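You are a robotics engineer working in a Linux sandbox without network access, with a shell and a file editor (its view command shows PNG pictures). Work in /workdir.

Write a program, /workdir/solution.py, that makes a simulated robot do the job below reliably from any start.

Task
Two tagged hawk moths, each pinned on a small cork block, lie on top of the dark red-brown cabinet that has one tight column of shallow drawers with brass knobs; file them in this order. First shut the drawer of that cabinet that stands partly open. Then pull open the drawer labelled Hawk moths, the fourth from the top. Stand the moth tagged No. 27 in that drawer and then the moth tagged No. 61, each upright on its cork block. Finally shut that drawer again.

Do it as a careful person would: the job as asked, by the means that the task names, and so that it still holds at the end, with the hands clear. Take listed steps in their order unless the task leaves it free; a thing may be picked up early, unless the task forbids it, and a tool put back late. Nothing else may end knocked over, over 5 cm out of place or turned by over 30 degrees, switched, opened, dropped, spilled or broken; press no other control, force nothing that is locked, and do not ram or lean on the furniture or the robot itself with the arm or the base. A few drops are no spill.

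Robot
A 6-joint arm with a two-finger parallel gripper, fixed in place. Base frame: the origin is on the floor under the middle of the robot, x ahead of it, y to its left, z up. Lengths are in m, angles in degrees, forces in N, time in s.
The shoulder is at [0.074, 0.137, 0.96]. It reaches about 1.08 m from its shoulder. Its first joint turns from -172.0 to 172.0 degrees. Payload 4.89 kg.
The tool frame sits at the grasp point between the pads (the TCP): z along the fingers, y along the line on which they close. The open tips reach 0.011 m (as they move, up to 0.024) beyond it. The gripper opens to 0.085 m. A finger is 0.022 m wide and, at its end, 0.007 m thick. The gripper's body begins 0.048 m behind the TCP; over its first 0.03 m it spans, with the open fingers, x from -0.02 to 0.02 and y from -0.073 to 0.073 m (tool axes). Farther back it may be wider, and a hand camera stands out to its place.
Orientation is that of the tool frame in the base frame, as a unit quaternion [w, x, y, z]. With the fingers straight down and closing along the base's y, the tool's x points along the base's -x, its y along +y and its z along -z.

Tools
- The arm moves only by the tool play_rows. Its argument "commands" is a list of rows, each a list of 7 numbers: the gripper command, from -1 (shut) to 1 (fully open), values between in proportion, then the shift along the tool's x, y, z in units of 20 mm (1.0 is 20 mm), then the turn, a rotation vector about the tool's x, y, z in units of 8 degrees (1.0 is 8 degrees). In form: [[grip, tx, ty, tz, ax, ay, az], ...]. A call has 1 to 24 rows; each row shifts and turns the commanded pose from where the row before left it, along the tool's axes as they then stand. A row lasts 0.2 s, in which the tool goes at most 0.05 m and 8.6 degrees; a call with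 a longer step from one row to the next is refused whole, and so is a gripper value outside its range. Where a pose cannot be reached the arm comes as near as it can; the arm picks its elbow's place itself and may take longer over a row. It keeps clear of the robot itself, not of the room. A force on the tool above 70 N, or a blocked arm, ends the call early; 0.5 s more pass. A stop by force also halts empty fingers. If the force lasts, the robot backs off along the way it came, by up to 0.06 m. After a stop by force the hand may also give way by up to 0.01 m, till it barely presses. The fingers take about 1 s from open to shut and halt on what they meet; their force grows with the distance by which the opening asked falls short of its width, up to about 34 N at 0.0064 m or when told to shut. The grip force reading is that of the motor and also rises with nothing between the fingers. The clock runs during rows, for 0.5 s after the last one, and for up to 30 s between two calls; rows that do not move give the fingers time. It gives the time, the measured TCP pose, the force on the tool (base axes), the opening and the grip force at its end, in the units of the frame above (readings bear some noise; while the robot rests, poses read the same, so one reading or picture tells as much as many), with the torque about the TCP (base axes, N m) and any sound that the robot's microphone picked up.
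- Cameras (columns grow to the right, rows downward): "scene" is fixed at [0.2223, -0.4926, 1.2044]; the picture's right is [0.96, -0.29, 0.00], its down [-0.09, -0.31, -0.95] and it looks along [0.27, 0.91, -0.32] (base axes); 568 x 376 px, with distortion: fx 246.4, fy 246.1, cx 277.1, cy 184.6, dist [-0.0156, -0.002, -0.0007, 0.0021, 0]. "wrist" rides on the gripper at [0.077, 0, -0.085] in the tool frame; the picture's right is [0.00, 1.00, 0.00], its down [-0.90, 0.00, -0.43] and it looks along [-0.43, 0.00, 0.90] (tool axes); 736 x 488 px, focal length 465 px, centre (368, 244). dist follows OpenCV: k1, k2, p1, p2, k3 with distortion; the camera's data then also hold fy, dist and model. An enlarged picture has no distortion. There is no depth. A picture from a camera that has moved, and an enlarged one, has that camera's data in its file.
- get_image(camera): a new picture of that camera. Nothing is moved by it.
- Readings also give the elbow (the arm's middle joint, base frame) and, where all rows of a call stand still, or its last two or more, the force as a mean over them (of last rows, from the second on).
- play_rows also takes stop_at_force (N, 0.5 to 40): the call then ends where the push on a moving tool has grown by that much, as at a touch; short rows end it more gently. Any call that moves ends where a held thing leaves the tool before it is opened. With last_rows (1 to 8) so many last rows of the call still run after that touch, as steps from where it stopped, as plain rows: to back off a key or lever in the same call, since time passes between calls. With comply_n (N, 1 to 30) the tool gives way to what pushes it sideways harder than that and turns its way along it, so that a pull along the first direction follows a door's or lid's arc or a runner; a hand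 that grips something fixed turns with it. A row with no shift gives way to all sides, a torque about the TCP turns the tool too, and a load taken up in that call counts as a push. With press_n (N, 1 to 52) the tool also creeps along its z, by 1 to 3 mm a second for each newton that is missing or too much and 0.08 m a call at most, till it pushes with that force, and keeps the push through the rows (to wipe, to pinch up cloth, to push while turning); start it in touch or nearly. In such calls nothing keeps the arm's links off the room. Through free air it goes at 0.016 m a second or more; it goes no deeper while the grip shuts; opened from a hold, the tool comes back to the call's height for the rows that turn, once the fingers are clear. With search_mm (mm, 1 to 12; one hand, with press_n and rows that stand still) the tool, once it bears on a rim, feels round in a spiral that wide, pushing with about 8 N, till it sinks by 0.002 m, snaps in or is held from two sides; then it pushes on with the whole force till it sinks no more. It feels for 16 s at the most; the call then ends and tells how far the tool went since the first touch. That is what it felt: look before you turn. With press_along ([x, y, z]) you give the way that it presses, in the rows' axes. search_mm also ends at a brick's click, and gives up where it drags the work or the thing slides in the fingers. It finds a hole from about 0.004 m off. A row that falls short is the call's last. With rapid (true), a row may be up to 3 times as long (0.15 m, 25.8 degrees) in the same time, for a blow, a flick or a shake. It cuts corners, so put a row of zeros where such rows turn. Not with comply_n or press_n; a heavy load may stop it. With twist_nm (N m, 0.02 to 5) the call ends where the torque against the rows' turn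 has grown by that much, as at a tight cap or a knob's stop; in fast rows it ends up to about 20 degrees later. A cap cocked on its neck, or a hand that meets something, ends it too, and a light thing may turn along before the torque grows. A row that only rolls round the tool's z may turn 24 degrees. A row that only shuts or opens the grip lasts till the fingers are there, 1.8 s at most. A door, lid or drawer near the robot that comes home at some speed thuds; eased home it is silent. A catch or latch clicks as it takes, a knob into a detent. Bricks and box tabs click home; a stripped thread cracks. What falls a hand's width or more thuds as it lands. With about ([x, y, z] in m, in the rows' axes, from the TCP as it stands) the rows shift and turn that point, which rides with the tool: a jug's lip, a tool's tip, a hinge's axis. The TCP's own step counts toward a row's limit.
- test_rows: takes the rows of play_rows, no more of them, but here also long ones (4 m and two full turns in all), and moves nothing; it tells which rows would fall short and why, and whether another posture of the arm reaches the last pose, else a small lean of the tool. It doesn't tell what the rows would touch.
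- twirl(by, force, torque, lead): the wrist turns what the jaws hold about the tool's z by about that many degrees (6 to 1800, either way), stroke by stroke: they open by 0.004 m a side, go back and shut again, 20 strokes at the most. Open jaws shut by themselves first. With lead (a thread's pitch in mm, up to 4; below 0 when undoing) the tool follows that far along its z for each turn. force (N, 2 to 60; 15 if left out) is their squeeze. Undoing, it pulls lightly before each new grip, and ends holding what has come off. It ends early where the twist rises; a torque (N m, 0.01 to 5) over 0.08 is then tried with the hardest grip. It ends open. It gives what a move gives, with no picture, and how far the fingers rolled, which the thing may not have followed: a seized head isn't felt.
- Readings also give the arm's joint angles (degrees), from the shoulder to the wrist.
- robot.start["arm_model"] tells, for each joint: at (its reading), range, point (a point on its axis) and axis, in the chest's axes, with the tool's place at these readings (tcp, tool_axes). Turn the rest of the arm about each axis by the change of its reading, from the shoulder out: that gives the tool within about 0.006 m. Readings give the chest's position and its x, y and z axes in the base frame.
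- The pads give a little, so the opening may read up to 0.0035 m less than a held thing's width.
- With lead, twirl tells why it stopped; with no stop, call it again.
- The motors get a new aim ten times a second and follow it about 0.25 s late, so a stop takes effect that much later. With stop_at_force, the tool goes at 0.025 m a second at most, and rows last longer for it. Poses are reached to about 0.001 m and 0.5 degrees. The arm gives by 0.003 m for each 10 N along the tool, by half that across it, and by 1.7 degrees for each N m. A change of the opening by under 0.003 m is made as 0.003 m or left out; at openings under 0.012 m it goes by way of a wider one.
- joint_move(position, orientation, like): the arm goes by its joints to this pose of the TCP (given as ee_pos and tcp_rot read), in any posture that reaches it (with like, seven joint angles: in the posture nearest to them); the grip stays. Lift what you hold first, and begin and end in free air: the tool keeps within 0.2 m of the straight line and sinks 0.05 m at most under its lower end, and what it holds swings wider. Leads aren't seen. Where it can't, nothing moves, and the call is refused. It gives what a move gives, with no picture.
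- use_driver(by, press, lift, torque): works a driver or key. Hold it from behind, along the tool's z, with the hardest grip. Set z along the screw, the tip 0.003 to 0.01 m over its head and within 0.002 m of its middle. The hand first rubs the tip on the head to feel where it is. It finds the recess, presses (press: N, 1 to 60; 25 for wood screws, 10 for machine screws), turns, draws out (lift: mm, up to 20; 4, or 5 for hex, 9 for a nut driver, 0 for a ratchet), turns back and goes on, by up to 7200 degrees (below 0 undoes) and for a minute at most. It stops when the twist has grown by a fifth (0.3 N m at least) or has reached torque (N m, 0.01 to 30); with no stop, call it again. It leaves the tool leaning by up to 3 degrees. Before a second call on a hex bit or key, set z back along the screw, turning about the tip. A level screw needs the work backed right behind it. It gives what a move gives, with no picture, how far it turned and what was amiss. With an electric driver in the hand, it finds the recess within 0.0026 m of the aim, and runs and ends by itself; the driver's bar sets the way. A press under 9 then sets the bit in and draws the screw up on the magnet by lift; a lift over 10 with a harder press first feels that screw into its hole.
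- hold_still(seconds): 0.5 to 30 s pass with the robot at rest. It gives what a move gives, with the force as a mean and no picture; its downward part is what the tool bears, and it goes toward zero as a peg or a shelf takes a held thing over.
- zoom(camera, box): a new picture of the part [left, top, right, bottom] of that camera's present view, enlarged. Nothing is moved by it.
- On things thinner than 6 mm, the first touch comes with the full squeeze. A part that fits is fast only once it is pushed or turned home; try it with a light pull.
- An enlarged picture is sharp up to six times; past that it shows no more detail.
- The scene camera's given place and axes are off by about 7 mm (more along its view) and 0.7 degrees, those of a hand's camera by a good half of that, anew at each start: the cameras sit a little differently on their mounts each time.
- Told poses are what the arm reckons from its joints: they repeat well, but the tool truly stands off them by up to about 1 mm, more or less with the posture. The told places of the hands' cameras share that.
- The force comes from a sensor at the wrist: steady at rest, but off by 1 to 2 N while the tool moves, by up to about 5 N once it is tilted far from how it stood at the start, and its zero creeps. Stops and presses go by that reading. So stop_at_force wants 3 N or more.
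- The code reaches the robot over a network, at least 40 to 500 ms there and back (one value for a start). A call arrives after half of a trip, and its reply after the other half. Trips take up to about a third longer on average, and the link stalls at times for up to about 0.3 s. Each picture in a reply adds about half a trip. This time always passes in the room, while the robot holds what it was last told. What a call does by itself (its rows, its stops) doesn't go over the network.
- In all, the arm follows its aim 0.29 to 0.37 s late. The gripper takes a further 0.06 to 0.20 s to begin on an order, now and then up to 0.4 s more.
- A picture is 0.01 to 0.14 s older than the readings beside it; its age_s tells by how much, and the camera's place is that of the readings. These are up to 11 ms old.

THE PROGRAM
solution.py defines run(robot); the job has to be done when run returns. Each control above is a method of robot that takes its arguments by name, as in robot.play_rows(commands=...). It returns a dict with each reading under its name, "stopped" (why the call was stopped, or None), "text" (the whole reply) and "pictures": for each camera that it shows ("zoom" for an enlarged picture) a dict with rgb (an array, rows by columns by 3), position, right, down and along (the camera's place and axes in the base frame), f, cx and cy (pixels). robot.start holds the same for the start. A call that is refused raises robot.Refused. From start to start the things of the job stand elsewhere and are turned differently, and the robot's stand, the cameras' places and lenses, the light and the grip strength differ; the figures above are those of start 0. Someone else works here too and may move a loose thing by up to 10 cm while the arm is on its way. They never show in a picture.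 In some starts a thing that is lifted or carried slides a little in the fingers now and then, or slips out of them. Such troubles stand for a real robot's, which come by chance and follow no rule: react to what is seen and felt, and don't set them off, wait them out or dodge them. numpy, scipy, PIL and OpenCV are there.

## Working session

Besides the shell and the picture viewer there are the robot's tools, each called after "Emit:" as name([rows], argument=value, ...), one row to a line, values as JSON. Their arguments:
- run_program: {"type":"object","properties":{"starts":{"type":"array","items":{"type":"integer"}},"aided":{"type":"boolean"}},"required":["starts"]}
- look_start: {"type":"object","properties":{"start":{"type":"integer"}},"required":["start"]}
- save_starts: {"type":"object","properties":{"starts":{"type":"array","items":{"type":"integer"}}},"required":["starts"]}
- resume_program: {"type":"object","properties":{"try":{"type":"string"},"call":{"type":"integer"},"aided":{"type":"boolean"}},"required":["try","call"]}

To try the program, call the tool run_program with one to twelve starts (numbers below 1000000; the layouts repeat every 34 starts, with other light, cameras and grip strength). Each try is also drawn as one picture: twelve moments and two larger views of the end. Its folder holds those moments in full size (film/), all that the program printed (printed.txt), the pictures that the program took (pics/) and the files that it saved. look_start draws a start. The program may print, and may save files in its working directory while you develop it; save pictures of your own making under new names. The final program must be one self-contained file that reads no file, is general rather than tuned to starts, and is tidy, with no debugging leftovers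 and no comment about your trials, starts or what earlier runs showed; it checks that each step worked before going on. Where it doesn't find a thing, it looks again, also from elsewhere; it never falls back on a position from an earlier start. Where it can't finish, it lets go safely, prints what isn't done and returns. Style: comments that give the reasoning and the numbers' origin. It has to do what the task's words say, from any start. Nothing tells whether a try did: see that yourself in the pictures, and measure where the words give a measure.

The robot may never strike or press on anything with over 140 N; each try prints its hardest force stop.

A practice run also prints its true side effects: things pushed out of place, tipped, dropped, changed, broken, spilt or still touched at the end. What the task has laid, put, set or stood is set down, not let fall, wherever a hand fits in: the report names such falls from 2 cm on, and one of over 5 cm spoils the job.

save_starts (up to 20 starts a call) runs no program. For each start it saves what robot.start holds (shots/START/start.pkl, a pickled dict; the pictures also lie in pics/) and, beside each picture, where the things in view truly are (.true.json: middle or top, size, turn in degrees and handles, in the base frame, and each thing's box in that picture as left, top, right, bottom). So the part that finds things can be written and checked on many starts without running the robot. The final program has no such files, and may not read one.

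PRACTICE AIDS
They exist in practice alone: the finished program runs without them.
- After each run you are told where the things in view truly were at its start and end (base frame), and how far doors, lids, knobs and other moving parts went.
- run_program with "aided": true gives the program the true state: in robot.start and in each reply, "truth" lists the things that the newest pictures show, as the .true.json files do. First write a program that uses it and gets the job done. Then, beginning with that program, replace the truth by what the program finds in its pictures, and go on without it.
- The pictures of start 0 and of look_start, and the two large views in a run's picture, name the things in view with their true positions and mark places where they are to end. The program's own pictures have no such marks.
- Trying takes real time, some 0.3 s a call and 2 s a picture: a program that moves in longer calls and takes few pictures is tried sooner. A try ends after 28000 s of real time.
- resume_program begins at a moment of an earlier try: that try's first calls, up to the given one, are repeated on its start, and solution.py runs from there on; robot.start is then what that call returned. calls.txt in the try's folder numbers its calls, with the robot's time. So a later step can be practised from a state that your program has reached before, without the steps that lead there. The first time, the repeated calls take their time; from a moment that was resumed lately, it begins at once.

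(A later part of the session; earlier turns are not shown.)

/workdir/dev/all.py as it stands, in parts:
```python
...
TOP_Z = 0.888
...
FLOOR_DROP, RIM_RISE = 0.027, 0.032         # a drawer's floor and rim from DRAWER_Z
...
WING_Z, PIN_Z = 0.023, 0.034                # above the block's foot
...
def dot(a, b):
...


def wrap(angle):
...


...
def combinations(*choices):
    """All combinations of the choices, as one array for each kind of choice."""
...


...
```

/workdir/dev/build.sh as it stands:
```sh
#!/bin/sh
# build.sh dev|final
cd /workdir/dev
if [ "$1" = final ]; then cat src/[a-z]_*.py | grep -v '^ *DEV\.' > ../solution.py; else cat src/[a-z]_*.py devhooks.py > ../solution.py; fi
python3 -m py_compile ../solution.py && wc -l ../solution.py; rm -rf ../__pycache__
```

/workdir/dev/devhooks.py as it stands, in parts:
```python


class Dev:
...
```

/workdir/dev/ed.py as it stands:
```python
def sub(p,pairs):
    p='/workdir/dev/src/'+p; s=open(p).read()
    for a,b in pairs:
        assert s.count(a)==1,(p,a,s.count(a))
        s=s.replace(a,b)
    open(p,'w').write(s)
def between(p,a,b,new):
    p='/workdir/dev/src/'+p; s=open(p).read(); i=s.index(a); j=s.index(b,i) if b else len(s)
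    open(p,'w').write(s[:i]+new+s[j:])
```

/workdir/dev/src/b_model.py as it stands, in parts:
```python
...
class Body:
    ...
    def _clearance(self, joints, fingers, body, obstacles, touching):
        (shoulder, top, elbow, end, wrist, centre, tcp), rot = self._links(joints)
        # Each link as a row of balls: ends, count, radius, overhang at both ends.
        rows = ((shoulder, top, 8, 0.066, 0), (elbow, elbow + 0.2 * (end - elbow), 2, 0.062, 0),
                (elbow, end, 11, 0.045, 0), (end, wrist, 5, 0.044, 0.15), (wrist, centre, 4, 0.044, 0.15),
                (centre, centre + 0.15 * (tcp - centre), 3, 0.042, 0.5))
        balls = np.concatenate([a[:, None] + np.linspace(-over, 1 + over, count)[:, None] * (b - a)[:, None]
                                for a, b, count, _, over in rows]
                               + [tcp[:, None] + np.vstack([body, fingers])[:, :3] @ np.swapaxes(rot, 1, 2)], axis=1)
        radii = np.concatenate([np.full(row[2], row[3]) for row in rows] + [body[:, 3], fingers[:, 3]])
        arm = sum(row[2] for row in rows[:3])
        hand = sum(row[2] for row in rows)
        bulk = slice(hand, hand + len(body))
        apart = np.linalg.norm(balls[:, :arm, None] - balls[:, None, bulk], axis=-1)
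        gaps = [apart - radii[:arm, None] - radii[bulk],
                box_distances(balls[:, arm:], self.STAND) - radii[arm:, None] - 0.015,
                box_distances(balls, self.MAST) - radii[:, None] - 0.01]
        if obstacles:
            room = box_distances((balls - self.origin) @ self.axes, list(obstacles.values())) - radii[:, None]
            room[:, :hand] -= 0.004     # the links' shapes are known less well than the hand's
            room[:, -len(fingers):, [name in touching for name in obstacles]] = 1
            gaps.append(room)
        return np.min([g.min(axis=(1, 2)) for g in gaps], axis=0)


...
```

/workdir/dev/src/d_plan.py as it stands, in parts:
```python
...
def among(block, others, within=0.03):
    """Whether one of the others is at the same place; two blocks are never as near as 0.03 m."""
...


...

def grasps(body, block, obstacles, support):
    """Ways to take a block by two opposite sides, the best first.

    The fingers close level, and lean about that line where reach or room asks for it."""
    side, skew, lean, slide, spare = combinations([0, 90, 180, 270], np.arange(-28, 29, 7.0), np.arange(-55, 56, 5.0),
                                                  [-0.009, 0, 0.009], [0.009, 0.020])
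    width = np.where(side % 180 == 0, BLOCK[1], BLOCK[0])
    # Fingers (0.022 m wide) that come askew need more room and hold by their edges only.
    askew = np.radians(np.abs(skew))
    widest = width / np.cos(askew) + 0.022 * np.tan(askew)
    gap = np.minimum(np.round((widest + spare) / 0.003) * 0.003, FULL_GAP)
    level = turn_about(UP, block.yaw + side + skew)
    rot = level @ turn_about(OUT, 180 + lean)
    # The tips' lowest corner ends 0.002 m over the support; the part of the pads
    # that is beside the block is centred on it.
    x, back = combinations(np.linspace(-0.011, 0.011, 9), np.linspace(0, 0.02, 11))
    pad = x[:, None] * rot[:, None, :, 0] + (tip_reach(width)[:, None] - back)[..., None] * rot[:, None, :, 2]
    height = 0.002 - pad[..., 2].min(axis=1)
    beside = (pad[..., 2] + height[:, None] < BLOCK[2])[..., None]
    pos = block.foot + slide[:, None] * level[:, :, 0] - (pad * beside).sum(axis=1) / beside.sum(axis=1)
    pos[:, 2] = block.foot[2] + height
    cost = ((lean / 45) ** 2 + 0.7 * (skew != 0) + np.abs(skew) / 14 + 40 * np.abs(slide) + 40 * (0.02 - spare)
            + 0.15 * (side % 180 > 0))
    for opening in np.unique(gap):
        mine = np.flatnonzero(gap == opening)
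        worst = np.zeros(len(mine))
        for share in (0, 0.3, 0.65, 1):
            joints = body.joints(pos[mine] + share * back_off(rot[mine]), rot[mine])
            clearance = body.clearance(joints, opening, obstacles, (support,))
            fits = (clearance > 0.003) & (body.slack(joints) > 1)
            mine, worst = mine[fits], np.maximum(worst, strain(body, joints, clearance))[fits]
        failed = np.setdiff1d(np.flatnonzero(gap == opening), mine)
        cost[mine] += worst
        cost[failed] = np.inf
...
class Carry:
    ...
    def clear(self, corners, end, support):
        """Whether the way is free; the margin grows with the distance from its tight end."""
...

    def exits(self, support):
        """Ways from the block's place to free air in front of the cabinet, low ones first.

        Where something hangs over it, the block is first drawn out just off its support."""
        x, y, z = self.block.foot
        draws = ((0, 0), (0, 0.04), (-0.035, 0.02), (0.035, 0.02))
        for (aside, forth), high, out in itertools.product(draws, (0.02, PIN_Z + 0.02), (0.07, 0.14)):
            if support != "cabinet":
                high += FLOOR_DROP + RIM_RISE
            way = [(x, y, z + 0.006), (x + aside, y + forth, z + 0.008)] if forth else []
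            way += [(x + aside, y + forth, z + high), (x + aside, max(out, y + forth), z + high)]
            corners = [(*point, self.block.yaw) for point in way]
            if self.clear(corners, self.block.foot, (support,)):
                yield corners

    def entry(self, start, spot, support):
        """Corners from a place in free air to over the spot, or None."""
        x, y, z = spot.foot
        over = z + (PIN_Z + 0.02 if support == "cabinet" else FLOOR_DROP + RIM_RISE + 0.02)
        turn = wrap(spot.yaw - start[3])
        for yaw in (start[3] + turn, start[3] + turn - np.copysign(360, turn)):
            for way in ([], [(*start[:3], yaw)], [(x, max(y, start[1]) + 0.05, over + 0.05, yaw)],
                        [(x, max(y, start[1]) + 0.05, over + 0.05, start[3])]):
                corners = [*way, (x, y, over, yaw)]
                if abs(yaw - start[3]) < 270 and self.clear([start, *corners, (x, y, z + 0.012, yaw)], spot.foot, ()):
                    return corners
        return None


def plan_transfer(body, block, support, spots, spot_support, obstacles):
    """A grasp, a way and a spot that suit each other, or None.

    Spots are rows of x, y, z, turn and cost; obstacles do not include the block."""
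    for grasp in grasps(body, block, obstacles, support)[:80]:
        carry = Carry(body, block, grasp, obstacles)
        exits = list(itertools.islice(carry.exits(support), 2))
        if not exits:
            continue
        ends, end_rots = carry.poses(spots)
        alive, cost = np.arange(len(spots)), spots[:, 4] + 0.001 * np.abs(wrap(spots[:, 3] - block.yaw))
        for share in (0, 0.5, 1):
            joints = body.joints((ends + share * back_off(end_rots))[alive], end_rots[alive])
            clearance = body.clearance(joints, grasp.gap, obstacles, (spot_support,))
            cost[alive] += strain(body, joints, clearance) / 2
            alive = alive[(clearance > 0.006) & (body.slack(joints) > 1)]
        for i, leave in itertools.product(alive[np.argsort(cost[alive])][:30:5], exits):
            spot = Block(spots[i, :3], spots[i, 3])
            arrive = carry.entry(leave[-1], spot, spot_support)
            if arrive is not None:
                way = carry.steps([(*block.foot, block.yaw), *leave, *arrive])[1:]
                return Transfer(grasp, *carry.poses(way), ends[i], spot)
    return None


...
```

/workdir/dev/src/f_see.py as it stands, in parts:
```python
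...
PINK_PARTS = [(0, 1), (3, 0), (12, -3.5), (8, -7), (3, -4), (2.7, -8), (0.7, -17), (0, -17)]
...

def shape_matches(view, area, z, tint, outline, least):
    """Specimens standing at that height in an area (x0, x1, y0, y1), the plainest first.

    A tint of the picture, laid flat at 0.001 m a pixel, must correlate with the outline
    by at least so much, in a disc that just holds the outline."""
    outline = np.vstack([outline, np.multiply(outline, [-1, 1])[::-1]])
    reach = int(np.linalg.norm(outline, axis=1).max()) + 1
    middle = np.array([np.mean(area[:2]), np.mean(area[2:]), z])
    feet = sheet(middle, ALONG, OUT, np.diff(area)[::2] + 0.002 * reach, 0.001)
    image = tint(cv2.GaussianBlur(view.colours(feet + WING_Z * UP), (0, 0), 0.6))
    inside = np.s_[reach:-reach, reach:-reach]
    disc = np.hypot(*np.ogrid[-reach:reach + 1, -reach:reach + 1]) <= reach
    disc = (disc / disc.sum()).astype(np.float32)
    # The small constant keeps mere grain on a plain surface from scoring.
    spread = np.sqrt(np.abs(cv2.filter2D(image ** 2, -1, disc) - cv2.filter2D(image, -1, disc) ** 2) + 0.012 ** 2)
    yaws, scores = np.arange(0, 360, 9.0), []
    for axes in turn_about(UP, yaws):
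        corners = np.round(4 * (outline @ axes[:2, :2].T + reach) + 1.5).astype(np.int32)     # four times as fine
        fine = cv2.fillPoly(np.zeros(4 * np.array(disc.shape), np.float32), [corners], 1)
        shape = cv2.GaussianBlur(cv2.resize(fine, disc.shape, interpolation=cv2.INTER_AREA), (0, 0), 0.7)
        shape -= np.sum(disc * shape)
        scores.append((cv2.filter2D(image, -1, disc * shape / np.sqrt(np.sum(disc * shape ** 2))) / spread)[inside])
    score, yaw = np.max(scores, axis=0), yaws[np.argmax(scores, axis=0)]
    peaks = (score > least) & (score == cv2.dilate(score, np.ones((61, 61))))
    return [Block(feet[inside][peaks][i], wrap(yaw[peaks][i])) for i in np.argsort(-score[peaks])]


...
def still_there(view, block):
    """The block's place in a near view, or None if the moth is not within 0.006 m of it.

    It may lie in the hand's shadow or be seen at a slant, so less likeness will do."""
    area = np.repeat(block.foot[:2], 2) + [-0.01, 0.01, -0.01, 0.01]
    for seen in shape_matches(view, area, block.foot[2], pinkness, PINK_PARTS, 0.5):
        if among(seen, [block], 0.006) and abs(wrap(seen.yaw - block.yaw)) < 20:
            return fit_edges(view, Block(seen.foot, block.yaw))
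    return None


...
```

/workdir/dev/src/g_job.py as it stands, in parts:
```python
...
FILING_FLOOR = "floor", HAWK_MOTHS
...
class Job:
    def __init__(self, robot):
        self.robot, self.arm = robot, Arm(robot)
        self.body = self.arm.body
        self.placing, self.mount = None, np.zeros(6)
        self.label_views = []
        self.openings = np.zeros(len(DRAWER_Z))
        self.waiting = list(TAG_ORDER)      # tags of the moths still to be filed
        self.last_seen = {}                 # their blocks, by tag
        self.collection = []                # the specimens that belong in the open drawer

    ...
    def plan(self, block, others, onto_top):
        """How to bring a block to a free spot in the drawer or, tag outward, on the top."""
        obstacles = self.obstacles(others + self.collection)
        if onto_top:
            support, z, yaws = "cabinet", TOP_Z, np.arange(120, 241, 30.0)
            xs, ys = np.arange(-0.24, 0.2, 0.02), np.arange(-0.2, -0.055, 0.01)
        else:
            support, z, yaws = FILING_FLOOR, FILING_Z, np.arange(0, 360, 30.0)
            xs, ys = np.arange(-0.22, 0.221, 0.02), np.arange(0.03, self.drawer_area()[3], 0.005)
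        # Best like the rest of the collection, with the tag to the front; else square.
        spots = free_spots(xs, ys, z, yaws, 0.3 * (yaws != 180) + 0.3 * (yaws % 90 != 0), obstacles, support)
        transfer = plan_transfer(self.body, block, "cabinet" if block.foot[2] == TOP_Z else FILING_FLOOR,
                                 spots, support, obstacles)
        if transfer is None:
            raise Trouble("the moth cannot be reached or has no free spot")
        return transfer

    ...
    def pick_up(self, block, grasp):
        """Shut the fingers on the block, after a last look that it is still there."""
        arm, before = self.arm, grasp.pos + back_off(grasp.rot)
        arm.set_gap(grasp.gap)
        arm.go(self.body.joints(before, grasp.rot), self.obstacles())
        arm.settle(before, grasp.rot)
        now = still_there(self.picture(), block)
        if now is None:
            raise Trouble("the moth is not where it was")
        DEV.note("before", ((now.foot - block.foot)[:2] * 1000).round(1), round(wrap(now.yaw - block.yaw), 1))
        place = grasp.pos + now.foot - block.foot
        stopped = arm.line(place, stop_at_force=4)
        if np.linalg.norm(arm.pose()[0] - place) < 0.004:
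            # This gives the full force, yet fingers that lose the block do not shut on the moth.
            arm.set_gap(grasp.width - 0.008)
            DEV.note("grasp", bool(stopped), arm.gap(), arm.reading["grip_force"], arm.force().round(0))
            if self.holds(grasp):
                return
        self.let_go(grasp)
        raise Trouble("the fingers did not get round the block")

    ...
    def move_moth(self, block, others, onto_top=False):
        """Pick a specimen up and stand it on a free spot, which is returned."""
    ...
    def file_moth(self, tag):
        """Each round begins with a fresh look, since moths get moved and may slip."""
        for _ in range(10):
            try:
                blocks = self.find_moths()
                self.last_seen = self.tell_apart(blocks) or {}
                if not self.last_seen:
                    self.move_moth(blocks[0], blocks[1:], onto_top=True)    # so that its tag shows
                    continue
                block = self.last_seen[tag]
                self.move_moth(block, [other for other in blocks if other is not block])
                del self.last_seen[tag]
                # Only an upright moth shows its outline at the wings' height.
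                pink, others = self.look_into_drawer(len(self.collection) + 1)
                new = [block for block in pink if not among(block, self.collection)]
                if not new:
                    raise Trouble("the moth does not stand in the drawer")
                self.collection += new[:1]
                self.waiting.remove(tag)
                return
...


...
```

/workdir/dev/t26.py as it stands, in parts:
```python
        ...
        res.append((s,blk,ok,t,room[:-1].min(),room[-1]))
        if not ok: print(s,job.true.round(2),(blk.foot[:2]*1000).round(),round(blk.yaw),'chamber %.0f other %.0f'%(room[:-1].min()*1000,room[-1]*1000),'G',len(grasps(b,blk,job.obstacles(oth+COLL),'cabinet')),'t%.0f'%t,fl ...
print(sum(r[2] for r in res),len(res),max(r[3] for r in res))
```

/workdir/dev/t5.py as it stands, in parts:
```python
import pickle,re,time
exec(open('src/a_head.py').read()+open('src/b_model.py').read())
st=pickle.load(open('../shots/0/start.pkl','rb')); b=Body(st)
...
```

```bash
cd /workdir/dev; python3 - <<'E'
from ed import *
sub('b_model.py',[("gaps = [apart - radii[:arm, None] - radii[bulk],","# The arm itself stops about 0.015 m short of its own parts.\n        gaps = [apart - radii[:arm, None] - radii[bulk] - 0.015,")])
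sub('f_see.py',[("def shape_matches(view, area, z, tint, outline, least):","def shape_matches(view, area, z, tint, outline, least, yaws=np.arange(0, 360, 9.0)):"),
("    yaws, scores = np.arange(0, 360, 9.0), []\n","    scores = []\n"),
('''    for seen in shape_matches(view, area, block.foot[2], pinkness, PINK_PARTS, 0.5):
        if among(seen, [block], 0.006) and abs(wrap(seen.yaw - block.yaw)) < 20:
''','''    for seen in shape_matches(view, area, block.foot[2], pinkness, PINK_PARTS, 0.5, np.array([block.yaw])):
        if among(seen, [block], 0.006):
''')])
between('d_plan.py','    def exits(','    def entry(','''    def exits(self, support):
        """Ways from the block's place to free air over the open drawer, low ones first.

        Where something hangs over it, the block is first drawn out just off its support."""
        x, y, z = self.block.foot
        rim = 0 if support == "cabinet" else FLOOR_DROP + RIM_RISE
        draws = ((0, 0), (0, 0.04), (-0.035, 0.02), (0.035, 0.02), (-0.05, 0))
        for high, (aside, forth) in itertools.product((0.02, PIN_Z + 0.02, 0.21), draws):
            way = [(x, y, z + 0.006), (x + aside, y + forth, z + 0.008)] if aside or forth else []
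            way = [(*point, self.block.yaw) for point in [*way, (x + aside, y + forth, z + rim + high)]]
            if self.clear(way, self.block.foot, (support,)):
                # Leave the top well inside the drawer's width, so that nothing can fall past it.
                for end_x, end_y in ((np.clip(x + aside, -0.19, 0.19), 0.05), (-0.22, 0.07), (x + aside, 0.14)):
                    end = (end_x, max(end_y, y + forth), *way[-1][2:])
                    if self.clear([way[-1], end], self.block.foot, (support,)):
                        yield [*way, end]

''')
sub('d_plan.py',[
('''def grasps(body, block, obstacles, support):
    """Ways to take a block by two opposite sides, the best first.

    The fingers close level, and lean about that line where reach or room asks for it."""
    side, skew, lean, slide, spare = combinations([0, 90, 180, 270], np.arange(-28, 29, 7.0), np.arange(-55, 56, 5.0),
                                                  [-0.009, 0, 0.009], [0.009, 0.020])
''','''def grasps(body, block, obstacles, support, vary):
    """Ways to take a block by two opposite sides, the best first; vary() alters their costs.

    The fingers close level, and lean about that line where reach or room asks for it."""
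    side, skew, lean, slide, spare = combinations([0, 90, 180, 270], np.arange(-35, 36, 7.0), np.arange(-70, 71, 5.0),
                                                  np.arange(-2, 3) * 0.008, [0.009, 0.020])
'''),
('''    cost = ((lean / 45) ** 2 + 0.7 * (skew != 0) + np.abs(skew) / 14 + 40 * np.abs(slide) + 40 * (0.02 - spare)
            + 0.15 * (side % 180 > 0))
''','''    cost = vary((lean / 45) ** 2 + 0.7 * (skew != 0) + np.abs(skew) / 14 + (slide / 0.012) ** 2
                + 40 * (0.02 - spare) + 0.15 * (side % 180 > 0))
    cost[gap < widest + 0.005] = np.inf
'''),
("        mine = np.flatnonzero(gap == opening)\n","        mine = np.flatnonzero((gap == opening) & (cost < np.inf))\n"),
("def plan_transfer(body, block, support, spots, spot_support, obstacles):","def plan_transfer(body, block, support, spots, spot_support, obstacles, vary):"),
("grasps(body, block, obstacles, support)[:80]","grasps(body, block, obstacles, support, vary)[:150]"),
("carry.exits(support), 2))","carry.exits(support), 3))"),
("spots[:, 4] + 0.001 * np.abs(wrap(spots[:, 3] - block.yaw))","vary(spots[:, 4] + 0.001 * np.abs(wrap(spots[:, 3] - block.yaw)))"),
])
sub('g_job.py',[
('''        transfer = plan_transfer(self.body, block, "cabinet" if block.foot[2] == TOP_Z else FILING_FLOOR,
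                                 spots, support, obstacles)
''','''        # A moth carried out over the others could fall on them; spots at the back need no such way.
        spots[:, 4] += 8 * np.maximum(spots[:, 1] - 0.05, 0)

        def vary(costs):
            """After a setback, the next plan should not be the very same."""
            return costs + 0.15 * self.setbacks * self.arm.random.random(len(costs))

        transfer = plan_transfer(self.body, block, "cabinet" if block.foot[2] == TOP_Z else FILING_FLOOR,
                                 spots, support, obstacles, vary)
'''),
("        self.collection = []                #","        self.setbacks = 0                   # with the moth that is being filed\n        self.collection = []                #"),
('''        place = grasp.pos + now.foot - block.foot
''','''        # This view is exact across the fingers, where it counts, and less so along them.
        place = grasp.pos + grasp.rot[:, 1] * dot(now.foot - block.foot, grasp.rot[:, 1])
'''),
('''        for _ in range(10):
            try:
''','''        for self.setbacks in range(10):
            try:
'''),
('''                self.move_moth(block, [other for other in blocks if other is not block])
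''','''                # One that has slipped into the drawer is set down anew, if that can be done at all.
                if block.foot[2] == TOP_Z or self.setbacks < 6:
                    self.move_moth(block, [other for other in blocks if other is not block])
'''),
])
E
sed -i "s/'cabinet')),'t%.0f'/'cabinet',lambda c:c)),'t%.0f'/" t26.py
(OMP_NUM_THREADS=1 timeout 570 python3 t26.py 0 10 > o1.txt 2>&1 & OMP_NUM_THREADS=1 timeout 570 python3 t26.py 1 10 > o2.txt 2>&1; wait); cat o1.txt o2.txt | tail -30
```

```text
14 [ 0.48 -0.5   0.  ] [-120. -408.] 115 chamber 43 other 296 G 2 t1
20 [ 0.58 -0.5   0.  ] [-169. -383.] -126 chamber 37 other 96 G 2 t1
22 [ 0.73 -0.6   0.  ] [-178. -324.] 65 chamber 13 other 161 G 0 t0
22 [ 0.73 -0.6   0.  ] [-191. -321.] 65 chamber 27 other 153 G 0 t1
166 170 4.7696380615234375
170 170 7.632223844528198
```

```bash
cd /workdir/dev; (OMP_NUM_THREADS=1 timeout 570 python3 sim.py $(seq 0 16) > o1.txt 2>&1 & OMP_NUM_THREADS=1 timeout 570 python3 sim.py $(seq 17 33) > o2.txt 2>&1; wait); cat o1.txt o2.txt | sed 's/eye \[-0.03  0.19  1.2 \]//; s/lean /L/g; s/ sk 0//g; s/tags \[1, 1\]//; s/ el [0-9]*//g; s/  */ /g'
```

```text
0 t17 v4 L15 [-14 26]| L0 [ 2 26]| L5 [-16 4]| L0 [-14 26]|
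1 t8 v4 L25 [6 3]| L20 [-16 3]| L20 [-16 3]| L25 [6 3]|
2 t7 v4 L45 sk 7 [-12 3]| L15 [6 4]| L15 [-16 3]| L45 sk 7 [14 3]|
3 t15 v4 slow3(<module>) L25 [6 3]| L5 [-16 4]| L5 [-18 4]| L25 [6 3]|
4 t9 v4 L20 [6 3]| L25 [-16 3]| L25 [6 3]| L20 [-16 3]|
5 t11 v4 L40 sk 7 [-12 3]| L15 [6 4]| L15 [-16 3]| L45 sk 7 [14 4]|
6 t10 v4 L15 [-16 3]| L30 [-6 3]| L30 [-16 3]| L15 [-6 3]|
7 t14 v4 L15 [6 3]| L0 [-18 5]| L0 [-18 5]| L20 [6 3]|
8 t11 v4 L0 [-8 26]| L35 [6 3]| L35 [6 3]| L0 [-8 26]|
9 t12 v4 L25 [12 3]| L10 [-8 26]| L10 [-8 26]| L25 [12 3]|
10 t10 v4 L15 [12 3]| L15 [-16 3]| L15 [6 3]| L15 [-10 3]|
11 t11 v4 L15 [6 3]| L15 [-16 3]| L15 [6 3]| L15 [-16 3]|
12 t12 v4 L25 [6 3]| L10 [-16 4]| L10 [6 4]| L25 [-16 3]|
13 t14 v4 L25 [6 3]| L5 [-8 4]| L5 [6 4]| L25 [-16 3]|
14 t11 v4 L20 [-12 3]| L20 [6 3]| L20 [6 3]| L20 [-12 3]|
15 t8 v4 tags [0, 1] L35 [-14 3]| L15 [ 4 26]| L15 [-16 3]| L35 [-2 4]|
16 t15 v4 L0 [-18 5]| L5 [-14 26]| L5 [-14 26]| L0 [-18 5]|
17 t13 v4 L0 [-18 5]| L15 [-14 26]| L15 [-14 26]| L0 [-18 5]|
18 t10 v4 L15 [-16 3]| L45 [6 3]| L45 [6 3]| L15 [-16 3]|
19 t9 v4 L25 [6 3]| L10 [-16 3]| L10 [6 3]| L25 [-16 3]|
20 t9 v4 L0 [-14 26]| L15 [6 3]| L15 [6 3]| L0 [-14 26]|
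21 t10 v4 L10 [6 3]| L15 [-16 3]| L15 [6 3]| L10 [-16 3]|
22 t9 v4 tags [0, 1] L45 sk -21 [-12 3]| L0 [-14 26]| L0 [-18 5]| L45 sk -21 [10 3]|
23 t15 v4 L10 [-16 4]| L0 [-14 26]| L0 [-18 5]| L10 [-6 4]|
24 t6 v4 tags [0, 1] L35 [-14 3]| L25 [6 3]| L25 [6 3]| L35 [-14 3]|
25 t13 v4 L25 [12 3]| L0 [-18 5]| L0 [-18 5]| L25 [12 3]|
26 t11 v4 tags [0, 1] L15 [6 3]| L0 [-18 5]| L0 [-18 5]| L15 [6 3]|
27 t6 v4 tags [1, 0] L35 [-14 3]| L30 [6 4]| L25 [-16 3]| L35 [-4 4]|
28 t10 v4 L30 [-12 3]| L10 [6 4]| L10 [6 4]| L30 [-12 3]|
29 t10 v4 L30 [-12 3]| L20 [-6 26]| L20 [-16 26]| L30 [-12 3]|
30 t11 v4 L45 sk 21 [-14 4]| L10 [-8 26]| L10 [-8 26]| L45 sk 21 [-14 4]|
31 t7 v4 tags [1, 0] L35 [-14 3]| L35 [8 3]| L35 [8 3]| L35 [-14 3]|
32 t12 v4 L0 [-14 26]| L15 sk -7 [6 3]| L30 [-12 3]| L0 [-14 26]|
33 t13 v4 L5 [6 5]| L15 [-16 3]| L10 [6 4]| L5 [-16 4]|
```

```bash
cd /workdir/dev; sh build.sh dev
```

```text
1475 ../solution.py
```

Emit:
run_program(starts=[31,44,45,49,50,51,52,53,57,97])

```text
start 31: the program ran to its end; ended at 236 s after 110 calls; force stops 0; side effects: none; picture: runs/011_start31/film.png
truly, at the start (base frame, m): browns drawer middle [1.036, -0.003, 0.691], slid to 0.12 (shut 0.0, open 0.346); hawk moths drawer middle [1.121, -0.088, 0.625], slid to 0.0 (shut 0.0, open 0.346); pinned hawk moth middle [0.989, -0.03, 0.9], turned 174.0 degrees; pinned hawk moth middle [0.994, -0.281, 0.9], turned 71.0 degrees
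truly, at the end (base frame, m): browns drawer middle [1.121, -0.088, 0.691], slid to -0.0 (shut 0.0, open 0.346); hawk moths drawer middle [1.121, -0.088, 0.625], slid to -0.0 (shut 0.0, open 0.346); pinned hawk moth middle [1.128, -0.232, 0.626], turned 131.0 degrees; relaxing chamber switch middle [0.987, -0.082, 0.947], turned to -0.0 degrees (shut 0.0, open 50.0); relaxing chamber door middle [1.102, 0.008, 0.982], turned to 0.0 degrees (shut 0.0, open 110.0); whites drawer middle [1.121, -0.088, 0.823], slid to 0.0 (shut 0.0, open 0.346); blues drawer middle [1.121, -0.088, 0.757], slid to 0.0 (shut 0.0, open 0.346); coppers drawer middle [1.121, -0.088, 0.559], slid to 0.0 (shut 0.0, open 0.346); relaxing chamber middle [1.15, -0.09, 0.978], turned -135.0 degrees; glass water dish middle [1.251, -0.056, 0.922], turned -135.0 degrees
truly, parts that move: browns drawer slides from 0 (shut) to 346 (open) mm: 120 at the start, -0 to 120 on the way, -0 at the end; hawk moths drawer slides from 0 (shut) to 346 (open) mm: 0 at the start, 0 to 331.7 on the way, -0 at the end; screen microscope lamp turns from 0 (shut) to 50 (open) degrees: -0 at the start, -0 to -0 on the way, -0 at the end; relaxing chamber switch turns from 0 (shut) to 50 (open) degrees: -0 at the start, -0 to -0 on the way, -0 at the end; relaxing chamber door turns from 0 (shut) to 110 (open) degrees: 0 at the start, 0 to 0 on the way, 0 at the end; whites drawer slides from 0 (shut) to 346 (open) mm: 0 at the start, 0 to 0 on the way, 0 at the end; blues drawer slides from 0 (shut) to 346 (open) mm: 0 at the start, 0 to 0 on the way, 0 at the end; coppers drawer slides from 0 (shut) to 346 (open) mm: 0 at the start, 0 to 0 on the way, 0 at the end
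Both moths are filed and the drawers are shut.

start 44: the program ran to its end; ended at 292 s after 133 calls; force stops 0; side effects: none; picture: runs/011_start44/film.png
truly, at the start (base frame, m): browns drawer middle [0.58, -0.585, 0.691], slid to 0.12 (shut 0.0, open 0.346); pinned hawk moth middle [0.483, -0.557, 0.9], turned -4.0 degrees; pinned hawk moth middle [0.351, -0.829, 0.9], turned -16.0 degrees; relaxing chamber door middle [0.635, -0.624, 0.982], turned to 0.0 degrees (shut 0.0, open 110.0)
truly, at the end (base frame, m): browns drawer middle [0.58, -0.705, 0.691], slid to -0.0 (shut 0.0, open 0.346); hawk moths drawer middle [0.58, -0.705, 0.625], slid to -0.0 (shut 0.0, open 0.346); pinned hawk moth middle [0.659, -0.806, 0.626], turned 0.0 degrees; relaxing chamber door middle [0.635, -0.624, 0.982], turned to 0.0 degrees (shut 0.0, open 110.0); whites drawer middle [0.58, -0.705, 0.823], slid to 0.0 (shut 0.0, open 0.346); blues drawer middle [0.58, -0.705, 0.757], slid to 0.0 (shut 0.0, open 0.346); relaxing chamber middle [0.6, -0.727, 0.978], turned 180.0 degrees; glass water dish middle [0.695, -0.774, 0.922], turned 180.0 degrees; coppers drawer middle [0.58, -0.705, 0.559], slid to 0.0 (shut 0.0, open 0.346)
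truly, parts that move: browns drawer slides from 0 (shut) to 346 (open) mm: 120 at the start, -0 to 120 on the way, -0 at the end; relaxing chamber door turns from 0 (shut) to 110 (open) degrees: 0 at the start, 0 to 0 on the way, 0 at the end; whites drawer slides from 0 (shut) to 346 (open) mm: 0 at the start, 0 to 0 on the way, 0 at the end; blues drawer slides from 0 (shut) to 346 (open) mm: 0 at the start, 0 to 0 on the way, 0 at the end; coppers drawer slides from 0 (shut) to 346 (open) mm: 0 at the start, 0 to 0 on the way, 0 at the end; hawk moths drawer slides from 0 (shut) to 346 (open) mm: 0 at the start, 0 to 332.5 on the way, -0 at the end; ground beetles drawer slides from 0 (shut) to 346 (open) mm: 0 at the start, 0 to 0 on the way, 0 at the end; ammonites drawer slides from 0 (shut) to 314 (open) mm: 0 at the start, 0 to 0 on the way, 0 at the end
No. 27: the moth slipped out of the fingers; looking again.
Both moths are filed and the drawers are shut.

start 45: the program ran to its end; ended at 262 s after 123 calls; force stops 0; side effects: none; picture: runs/011_start45/film.png
truly, at the start (base frame, m): browns drawer middle [0.58, -0.585, 0.691], slid to 0.12 (shut 0.0, open 0.346); hawk moths drawer middle [0.58, -0.705, 0.625], slid to 0.0 (shut 0.0, open 0.346); pinned hawk moth middle [0.397, -0.712, 0.9], turned 80.0 degrees; pinned hawk moth middle [0.499, -0.556, 0.9], turned 81.0 degrees; relaxing chamber switch middle [0.49, -0.606, 0.947], turned to -0.0 degrees (shut 0.0, open 50.0); screen microscope middle [0.08, -0.734, 1.053], turned -180.0 degrees; relaxing chamber middle [0.6, -0.727, 0.978], turned -180.0 degrees; relaxing chamber door middle [0.635, -0.624, 0.982], turned to 0.0 degrees (shut 0.0, open 110.0); ammonites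 drawer middle [0.136, -0.723, 0.788], slid to 0.0 (shut 0.0, open 0.314)
truly, at the end (base frame, m): browns drawer middle [0.58, -0.705, 0.691], slid to -0.0 (shut 0.0, open 0.346); hawk moths drawer middle [0.58, -0.705, 0.625], slid to -0.0 (shut 0.0, open 0.346); pinned hawk moth middle [0.659, -0.81, 0.626], turned 89.0 degrees; relaxing chamber door middle [0.635, -0.624, 0.982], turned to 0.0 degrees (shut 0.0, open 110.0); whites drawer middle [0.58, -0.705, 0.823], slid to 0.0 (shut 0.0, open 0.346); blues drawer middle [0.58, -0.705, 0.757], slid to 0.0 (shut 0.0, open 0.346); relaxing chamber middle [0.6, -0.727, 0.978], turned -180.0 degrees; glass water dish middle [0.695, -0.774, 0.922], turned 180.0 degrees; coppers drawer middle [0.58, -0.705, 0.559], slid to 0.0 (shut 0.0, open 0.346)
truly, parts that move: browns drawer slides from 0 (shut) to 346 (open) mm: 120 at the start, -0 to 120 on the way, -0 at the end; hawk moths drawer slides from 0 (shut) to 346 (open) mm: 0 at the start, 0 to 332.8 on the way, -0 at the end; relaxing chamber switch turns from 0 (shut) to 50 (open) degrees: -0 at the start, -0 to -0 on the way, -0 at the end; relaxing chamber door turns from 0 (shut) to 110 (open) degrees: 0 at the start, 0 to 0 on the way, 0 at the end; ammonites drawer slides from 0 (shut) to 314 (open) mm: 0 at the start, 0 to 0 on the way, 0 at the end; whites drawer slides from 0 (shut) to 346 (open) mm: 0 at the start, 0 to 0 on the way, 0 at the end; blues drawer slides from 0 (shut) to 346 (open) mm: 0 at the start, 0 to 0 on the way, 0 at the end; coppers drawer slides from 0 (shut) to 346 (open) mm: 0 at the start, 0 to 0 on the way, 0 at the end
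No. 27: the fingers did not get round the block; looking again.
Both moths are filed and the drawers are shut.

start 49: the program ran to its end; ended at 235 s after 102 calls; force stops 0; side effects: none; picture: runs/011_start49/film.png
truly, at the start (base frame, m): browns drawer middle [0.73, -0.785, 0.691], slid to 0.12 (shut 0.0, open 0.346); pinned hawk moth middle [0.503, -0.935, 0.9], turned 31.0 degrees; pinned hawk moth middle [0.551, -0.782, 0.9], turned 46.0 degrees; cordless feather dryer switch middle [0.574, 0.12, 1.011], turned to -0.0 degrees (shut 0.0, open 50.0)
truly, at the end (base frame, m): browns drawer middle [0.73, -0.905, 0.691], slid to -0.0 (shut 0.0, open 0.346); hawk moths drawer middle [0.73, -0.905, 0.625], slid to -0.0 (shut 0.0, open 0.346); pinned hawk moth middle [0.67, -1.018, 0.626], turned 0.0 degrees; relaxing chamber door middle [0.785, -0.824, 0.982], turned to 0.0 degrees (shut 0.0, open 110.0); whites drawer middle [0.73, -0.905, 0.823], slid to 0.0 (shut 0.0, open 0.346); blues drawer middle [0.73, -0.905, 0.757], slid to 0.0 (shut 0.0, open 0.346); relaxing chamber middle [0.75, -0.927, 0.978], turned 180.0 degrees; glass water dish middle [0.845, -0.974, 0.922], turned 180.0 degrees; coppers drawer middle [0.73, -0.905, 0.559], slid to 0.0 (shut 0.0, open 0.346)
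truly, parts that move: browns drawer slides from 0 (shut) to 346 (open) mm: 120 at the start, -0 to 120 on the way, -0 at the end; cordless feather dryer switch turns from 0 (shut) to 50 (open) degrees: -0 at the start, -0 to -0 on the way, -0 at the end; hawk moths drawer slides from 0 (shut) to 346 (open) mm: 0 at the start, 0 to 332.5 on the way, -0 at the end; relaxing chamber door turns from 0 (shut) to 110 (open) degrees: 0 at the start, 0 to 0 on the way, 0 at the end; relaxing chamber switch turns from 0 (shut) to 50 (open) degrees: -0 at the start, -0 to -0 on the way, -0 at the end; whites drawer slides from 0 (shut) to 346 (open) mm: 0 at the start, 0 to 0 on the way, 0 at the end; blues drawer slides from 0 (shut) to 346 (open) mm: 0 at the start, 0 to 0 on the way, 0 at the end; coppers drawer slides from 0 (shut) to 346 (open) mm: 0 at the start, 0 to 0 on the way, 0 at the end
Both moths are filed and the drawers are shut.

start 50: the program ran to its end; ended at 266 s after 111 calls; force stops 0; side effects: none; picture: runs/011_start50/film.png
truly, at the start (base frame, m): browns drawer middle [0.63, -0.635, 0.691], slid to 0.12 (shut 0.0, open 0.346); hawk moths drawer middle [0.63, -0.755, 0.625], slid to 0.0 (shut 0.0, open 0.346); pinned hawk moth middle [0.374, -0.618, 0.9], turned 164.0 degrees; pinned hawk moth middle [0.377, -0.815, 0.9], turned 22.0 degrees
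truly, at the end (base frame, m): browns drawer middle [0.63, -0.755, 0.691], slid to -0.0 (shut 0.0, open 0.346); hawk moths drawer middle [0.63, -0.755, 0.625], slid to -0.0 (shut 0.0, open 0.346); pinned hawk moth middle [0.491, -0.63, 0.626], turned -90.0 degrees; relaxing chamber door middle [0.685, -0.674, 0.982], turned to 0.0 degrees (shut 0.0, open 110.0); whites drawer middle [0.63, -0.755, 0.823], slid to 0.0 (shut 0.0, open 0.346); blues drawer middle [0.63, -0.755, 0.757], slid to 0.0 (shut 0.0, open 0.346); relaxing chamber middle [0.65, -0.777, 0.978], turned -180.0 degrees; glass water dish middle [0.745, -0.824, 0.922], turned 180.0 degrees; coppers drawer middle [0.63, -0.755, 0.559], slid to 0.0 (shut 0.0, open 0.346)
truly, parts that move: browns drawer slides from 0 (shut) to 346 (open) mm: 120 at the start, -0 to 120 on the way, -0 at the end; hawk moths drawer slides from 0 (shut) to 346 (open) mm: 0 at the start, 0 to 331.5 on the way, -0 at the end; relaxing chamber door turns from 0 (shut) to 110 (open) degrees: 0 at the start, 0 to 0 on the way, 0 at the end; whites drawer slides from 0 (shut) to 346 (open) mm: 0 at the start, 0 to 0 on the way, 0 at the end; blues drawer slides from 0 (shut) to 346 (open) mm: 0 at the start, 0 to 0 on the way, 0 at the end; coppers drawer slides from 0 (shut) to 346 (open) mm: 0 at the start, 0 to 0 on the way, 0 at the end; ground beetles drawer slides from 0 (shut) to 346 (open) mm: 0 at the start, 0 to 0 on the way, 0 at the end; ammonites drawer slides from 0 (shut) to 314 (open) mm: 0 at the start, 0 to 0 on the way, 0 at the end
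Both moths are filed and the drawers are shut.

start 51: the program ran to its end; ended at 282 s after 115 calls; force stops 0; side effects: none; picture: runs/011_start51/film.png
truly, at the start (base frame, m): browns drawer middle [0.43, -0.535, 0.691], slid to 0.12 (shut 0.0, open 0.346); pinned hawk moth middle [0.209, -0.521, 0.9], turned 149.0 degrees; pinned hawk moth middle [0.175, -0.802, 0.9], turned 22.0 degrees; relaxing chamber door middle [0.485, -0.574, 0.982], turned to 0.0 degrees (shut 0.0, open 110.0)
truly, at the end (base frame, m): browns drawer middle [0.43, -0.655, 0.691], slid to -0.0 (shut 0.0, open 0.346); hawk moths drawer middle [0.43, -0.655, 0.625], slid to -0.0 (shut 0.0, open 0.346); pinned hawk moth middle [0.612, -0.753, 0.626], turned 30.0 degrees; relaxing chamber door middle [0.485, -0.574, 0.982], turned to 0.0 degrees (shut 0.0, open 110.0); pinned butterfly middle [0.366, -0.589, 0.692], turned -173.0 degrees; whites drawer middle [0.43, -0.655, 0.823], slid to 0.0 (shut 0.0, open 0.346); blues drawer middle [0.43, -0.655, 0.757], slid to 0.0 (shut 0.0, open 0.346); relaxing chamber middle [0.45, -0.677, 0.978], turned 180.0 degrees; glass water dish middle [0.545, -0.724, 0.922], turned 180.0 degrees; coppers drawer middle [0.43, -0.655, 0.559], slid to 0.0 (shut 0.0, open 0.346)
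truly, parts that move: browns drawer slides from 0 (shut) to 346 (open) mm: 120 at the start, -0 to 120 on the way, -0 at the end; relaxing chamber door turns from 0 (shut) to 110 (open) degrees: 0 at the start, 0 to 0 on the way, 0 at the end; relaxing chamber switch turns from 0 (shut) to 50 (open) degrees: -0 at the start, -0 to -0 on the way, -0 at the end; whites drawer slides from 0 (shut) to 346 (open) mm: 0 at the start, 0 to 0 on the way, 0 at the end; blues drawer slides from 0 (shut) to 346 (open) mm: 0 at the start, 0 to 0 on the way, 0 at the end; coppers drawer slides from 0 (shut) to 346 (open) mm: 0 at the start, 0 to 0 on the way, 0 at the end; hawk moths drawer slides from 0 (shut) to 346 (open) mm: 0 at the start, 0 to 332.8 on the way, -0 at the end; ground beetles drawer slides from 0 (shut) to 346 (open) mm: 0 at the start, 0 to 0 on the way, 0 at the end
Both moths are filed and the drawers are shut.

start 52: the program ran to its end; ended at 260 s after 121 calls; force stops 0; side effects: none; picture: runs/011_start52/film.png
truly, at the start (base frame, m): browns drawer middle [0.73, -0.735, 0.691], slid to 0.12 (shut 0.0, open 0.346); hawk moths drawer middle [0.73, -0.855, 0.625], slid to 0.0 (shut 0.0, open 0.346); pinned hawk moth middle [0.538, -0.773, 0.9], turned -99.0 degrees; pinned hawk moth middle [0.722, -0.711, 0.9], turned 70.0 degrees
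truly, at the end (base frame, m): browns drawer middle [0.73, -0.855, 0.691], slid to -0.0 (shut 0.0, open 0.346); hawk moths drawer middle [0.73, -0.855, 0.625], slid to -0.0 (shut 0.0, open 0.346); pinned hawk moth middle [0.79, -0.962, 0.626], turned 90.0 degrees; relaxing chamber door middle [0.785, -0.774, 0.982], turned to 0.0 degrees (shut 0.0, open 110.0); whites drawer middle [0.73, -0.855, 0.823], slid to 0.0 (shut 0.0, open 0.346); blues drawer middle [0.73, -0.855, 0.757], slid to 0.0 (shut 0.0, open 0.346); relaxing chamber middle [0.75, -0.877, 0.978], turned -180.0 degrees; glass water dish middle [0.845, -0.924, 0.922], turned 180.0 degrees; coppers drawer middle [0.73, -0.855, 0.559], slid to 0.0 (shut 0.0, open 0.346)
truly, parts that move: browns drawer slides from 0 (shut) to 346 (open) mm: 120 at the start, -0 to 120 on the way, -0 at the end; hawk moths drawer slides from 0 (shut) to 346 (open) mm: 0 at the start, 0 to 332.4 on the way, -0 at the end; cordless feather dryer switch turns from 0 (shut) to 50 (open) degrees: -0 at the start, -0 to -0 on the way, -0 at the end; relaxing chamber switch turns from 0 (shut) to 50 (open) degrees: -0 at the start, -0 to -0 on the way, -0 at the end; relaxing chamber door turns from 0 (shut) to 110 (open) degrees: 0 at the start, 0 to 0 on the way, 0 at the end; whites drawer slides from 0 (shut) to 346 (open) mm: 0 at the start, 0 to 0 on the way, 0 at the end; blues drawer slides from 0 (shut) to 346 (open) mm: 0 at the start, 0 to 0 on the way, 0 at the end; coppers drawer slides from 0 (shut) to 346 (open) mm: 0 at the start, 0 to 0 on the way, 0 at the end
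Both moths are filed and the drawers are shut.

start 53: the program ran to its end; ended at 236 s after 117 calls; force stops 0; side effects: none; picture: runs/011_start53/film.png
truly, at the start (base frame, m): browns drawer middle [0.753, -0.074, 0.691], slid to 0.12 (shut 0.0, open 0.346); hawk moths drawer middle [0.838, -0.159, 0.625], slid to 0.0 (shut 0.0, open 0.346); pinned hawk moth middle [0.776, -0.037, 0.9], turned 127.0 degrees; pinned hawk moth middle [0.767, -0.387, 0.9], turned -79.0 degrees
truly, at the end (base frame, m): browns drawer middle [0.838, -0.159, 0.691], slid to -0.0 (shut 0.0, open 0.346); hawk moths drawer middle [0.838, -0.159, 0.625], slid to -0.0 (shut 0.0, open 0.346); pinned hawk moth middle [0.865, -0.272, 0.626], turned 135.0 degrees; relaxing chamber door middle [0.82, -0.063, 0.982], turned to 0.0 degrees (shut 0.0, open 110.0); relaxing chamber switch middle [0.704, -0.153, 0.947], turned to -0.0 degrees (shut 0.0, open 50.0); whites drawer middle [0.838, -0.159, 0.823], slid to 0.0 (shut 0.0, open 0.346); blues drawer middle [0.838, -0.159, 0.757], slid to 0.0 (shut 0.0, open 0.346); relaxing chamber middle [0.868, -0.16, 0.978], turned -135.0 degrees; coppers drawer middle [0.838, -0.159, 0.559], slid to 0.0 (shut 0.0, open 0.346)
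truly, parts that move: browns drawer slides from 0 (shut) to 346 (open) mm: 120 at the start, -0 to 120 on the way, -0 at the end; hawk moths drawer slides from 0 (shut) to 346 (open) mm: 0 at the start, 0 to 333.1 on the way, -0 at the end; relaxing chamber switch turns from 0 (shut) to 50 (open) degrees: -0 at the start, -0 to -0 on the way, -0 at the end; screen microscope focus turns from 0 (shut) to 180 (open) degrees: 0 at the start, 0 to 0 on the way, 0 at the end; screen microscope lamp turns from 0 (shut) to 50 (open) degrees: -0 at the start, -0 to -0 on the way, -0 at the end; relaxing chamber door turns from 0 (shut) to 110 (open) degrees: 0 at the start, 0 to 0 on the way, 0 at the end; whites drawer slides from 0 (shut) to 346 (open) mm: 0 at the start, 0 to 0 on the way, 0 at the end; blues drawer slides from 0 (shut) to 346 (open) mm: 0 at the start, 0 to 0 on the way, 0 at the end
Both moths are filed and the drawers are shut.

start 57: the program ran to its end; ended at 244 s after 108 calls; force stops 0; side effects: none; picture: runs/011_start57/film.png
truly, at the start (base frame, m): browns drawer middle [1.071, 0.032, 0.691], slid to 0.12 (shut 0.0, open 0.346); hawk moths drawer middle [1.156, -0.053, 0.625], slid to 0.0 (shut 0.0, open 0.346); pinned hawk moth middle [0.939, -0.078, 0.9], turned -128.0 degrees; pinned hawk moth middle [0.904, -0.146, 0.9], turned -135.0 degrees; cordless feather dryer middle [0.304, 0.578, 0.91], turned -135.0 degrees; cotton wadding middle [0.357, 0.658, 0.838]; clockwork singing bird middle [0.42, 0.802, 0.959], turned -45.0 degrees
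truly, at the end (base frame, m): browns drawer middle [1.156, -0.053, 0.691], slid to -0.0 (shut 0.0, open 0.346); hawk moths drawer middle [1.156, -0.053, 0.625], slid to -0.0 (shut 0.0, open 0.346); pinned hawk moth middle [1.182, -0.163, 0.626], turned 166.0 degrees; pinned hawk moth middle [1.127, 0.092, 0.626], turned 136.0 degrees; relaxing chamber door middle [1.138, 0.043, 0.982], turned to 0.0 degrees (shut 0.0, open 110.0); whites drawer middle [1.156, -0.053, 0.823], slid to 0.0 (shut 0.0, open 0.346); blues drawer middle [1.156, -0.053, 0.757], slid to 0.0 (shut 0.0, open 0.346); coppers drawer middle [1.156, -0.053, 0.559], slid to 0.0 (shut 0.0, open 0.346); relaxing chamber middle [1.186, -0.054, 0.978], turned -135.0 degrees; glass water dish middle [1.286, -0.02, 0.922], turned -135.0 degrees
truly, parts that move: browns drawer slides from 0 (shut) to 346 (open) mm: 120 at the start, -0 to 120 on the way, -0 at the end; hawk moths drawer slides from 0 (shut) to 346 (open) mm: 0 at the start, 0 to 332.6 on the way, -0 at the end; screen microscope lamp turns from 0 (shut) to 50 (open) degrees: -0 at the start, -0 to -0 on the way, -0 at the end; relaxing chamber switch turns from 0 (shut) to 50 (open) degrees: -0 at the start, -0 to -0 on the way, -0 at the end; relaxing chamber door turns from 0 (shut) to 110 (open) degrees: 0 at the start, 0 to 0 on the way, 0 at the end; whites drawer slides from 0 (shut) to 346 (open) mm: 0 at the start, 0 to 0 on the way, 0 at the end; blues drawer slides from 0 (shut) to 346 (open) mm: 0 at the start, 0 to 0 on the way, 0 at the end; coppers drawer slides from 0 (shut) to 346 (open) mm: 0 at the start, 0 to 0 on the way, 0 at the end
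Both moths are filed and the drawers are shut.

start 97: the program ran to its end; ended at 22 s after 10 calls; force stops 0; side effects: none; picture: runs/011_start97/film.png
truly, at the start (base frame, m): browns drawer middle [0.735, 0.73, 0.691], slid to 0.12 (shut 0.0, open 0.346); hawk moths drawer middle [0.855, 0.73, 0.625], slid to 0.0 (shut 0.0, open 0.346); pinned hawk moth middle [0.715, 0.664, 0.9], turned -24.0 degrees; pinned hawk moth middle [0.812, 0.504, 0.9], turned 157.0 degrees; cordless feather dryer middle [-0.194, 0.574, 0.91], turned -90.0 degrees
truly, at the end (base frame, m): browns drawer middle [0.735, 0.73, 0.691], slid to 0.12 (shut 0.0, open 0.346); hawk moths drawer middle [0.855, 0.73, 0.625], slid to 0.0 (shut 0.0, open 0.346); pinned hawk moth middle [0.715, 0.664, 0.9], turned -24.0 degrees; pinned hawk moth middle [0.812, 0.504, 0.9], turned 157.0 degrees
truly, parts that move: browns drawer slides from 0 (shut) to 346 (open) mm: 120 at the start, 120 to 120 on the way, 120 at the end; hawk moths drawer slides from 0 (shut) to 346 (open) mm: 0 at the start, 0 to 0 on the way, 0 at the end; screen microscope focus turns from 0 (shut) to 180 (open) degrees: 0 at the start, 0 to 0 on the way, 0 at the end; screen microscope lamp turns from 0 (shut) to 50 (open) degrees: -0 at the start, -0 to -0 on the way, -0 at the end
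Stopped: the arm does not get through.  Not done: find the cabinet; shut the drawer that stands open; open the Hawk moths drawer; see what is in it; file No. 27; file No. 61; shut the Hawk moths drawer.
```

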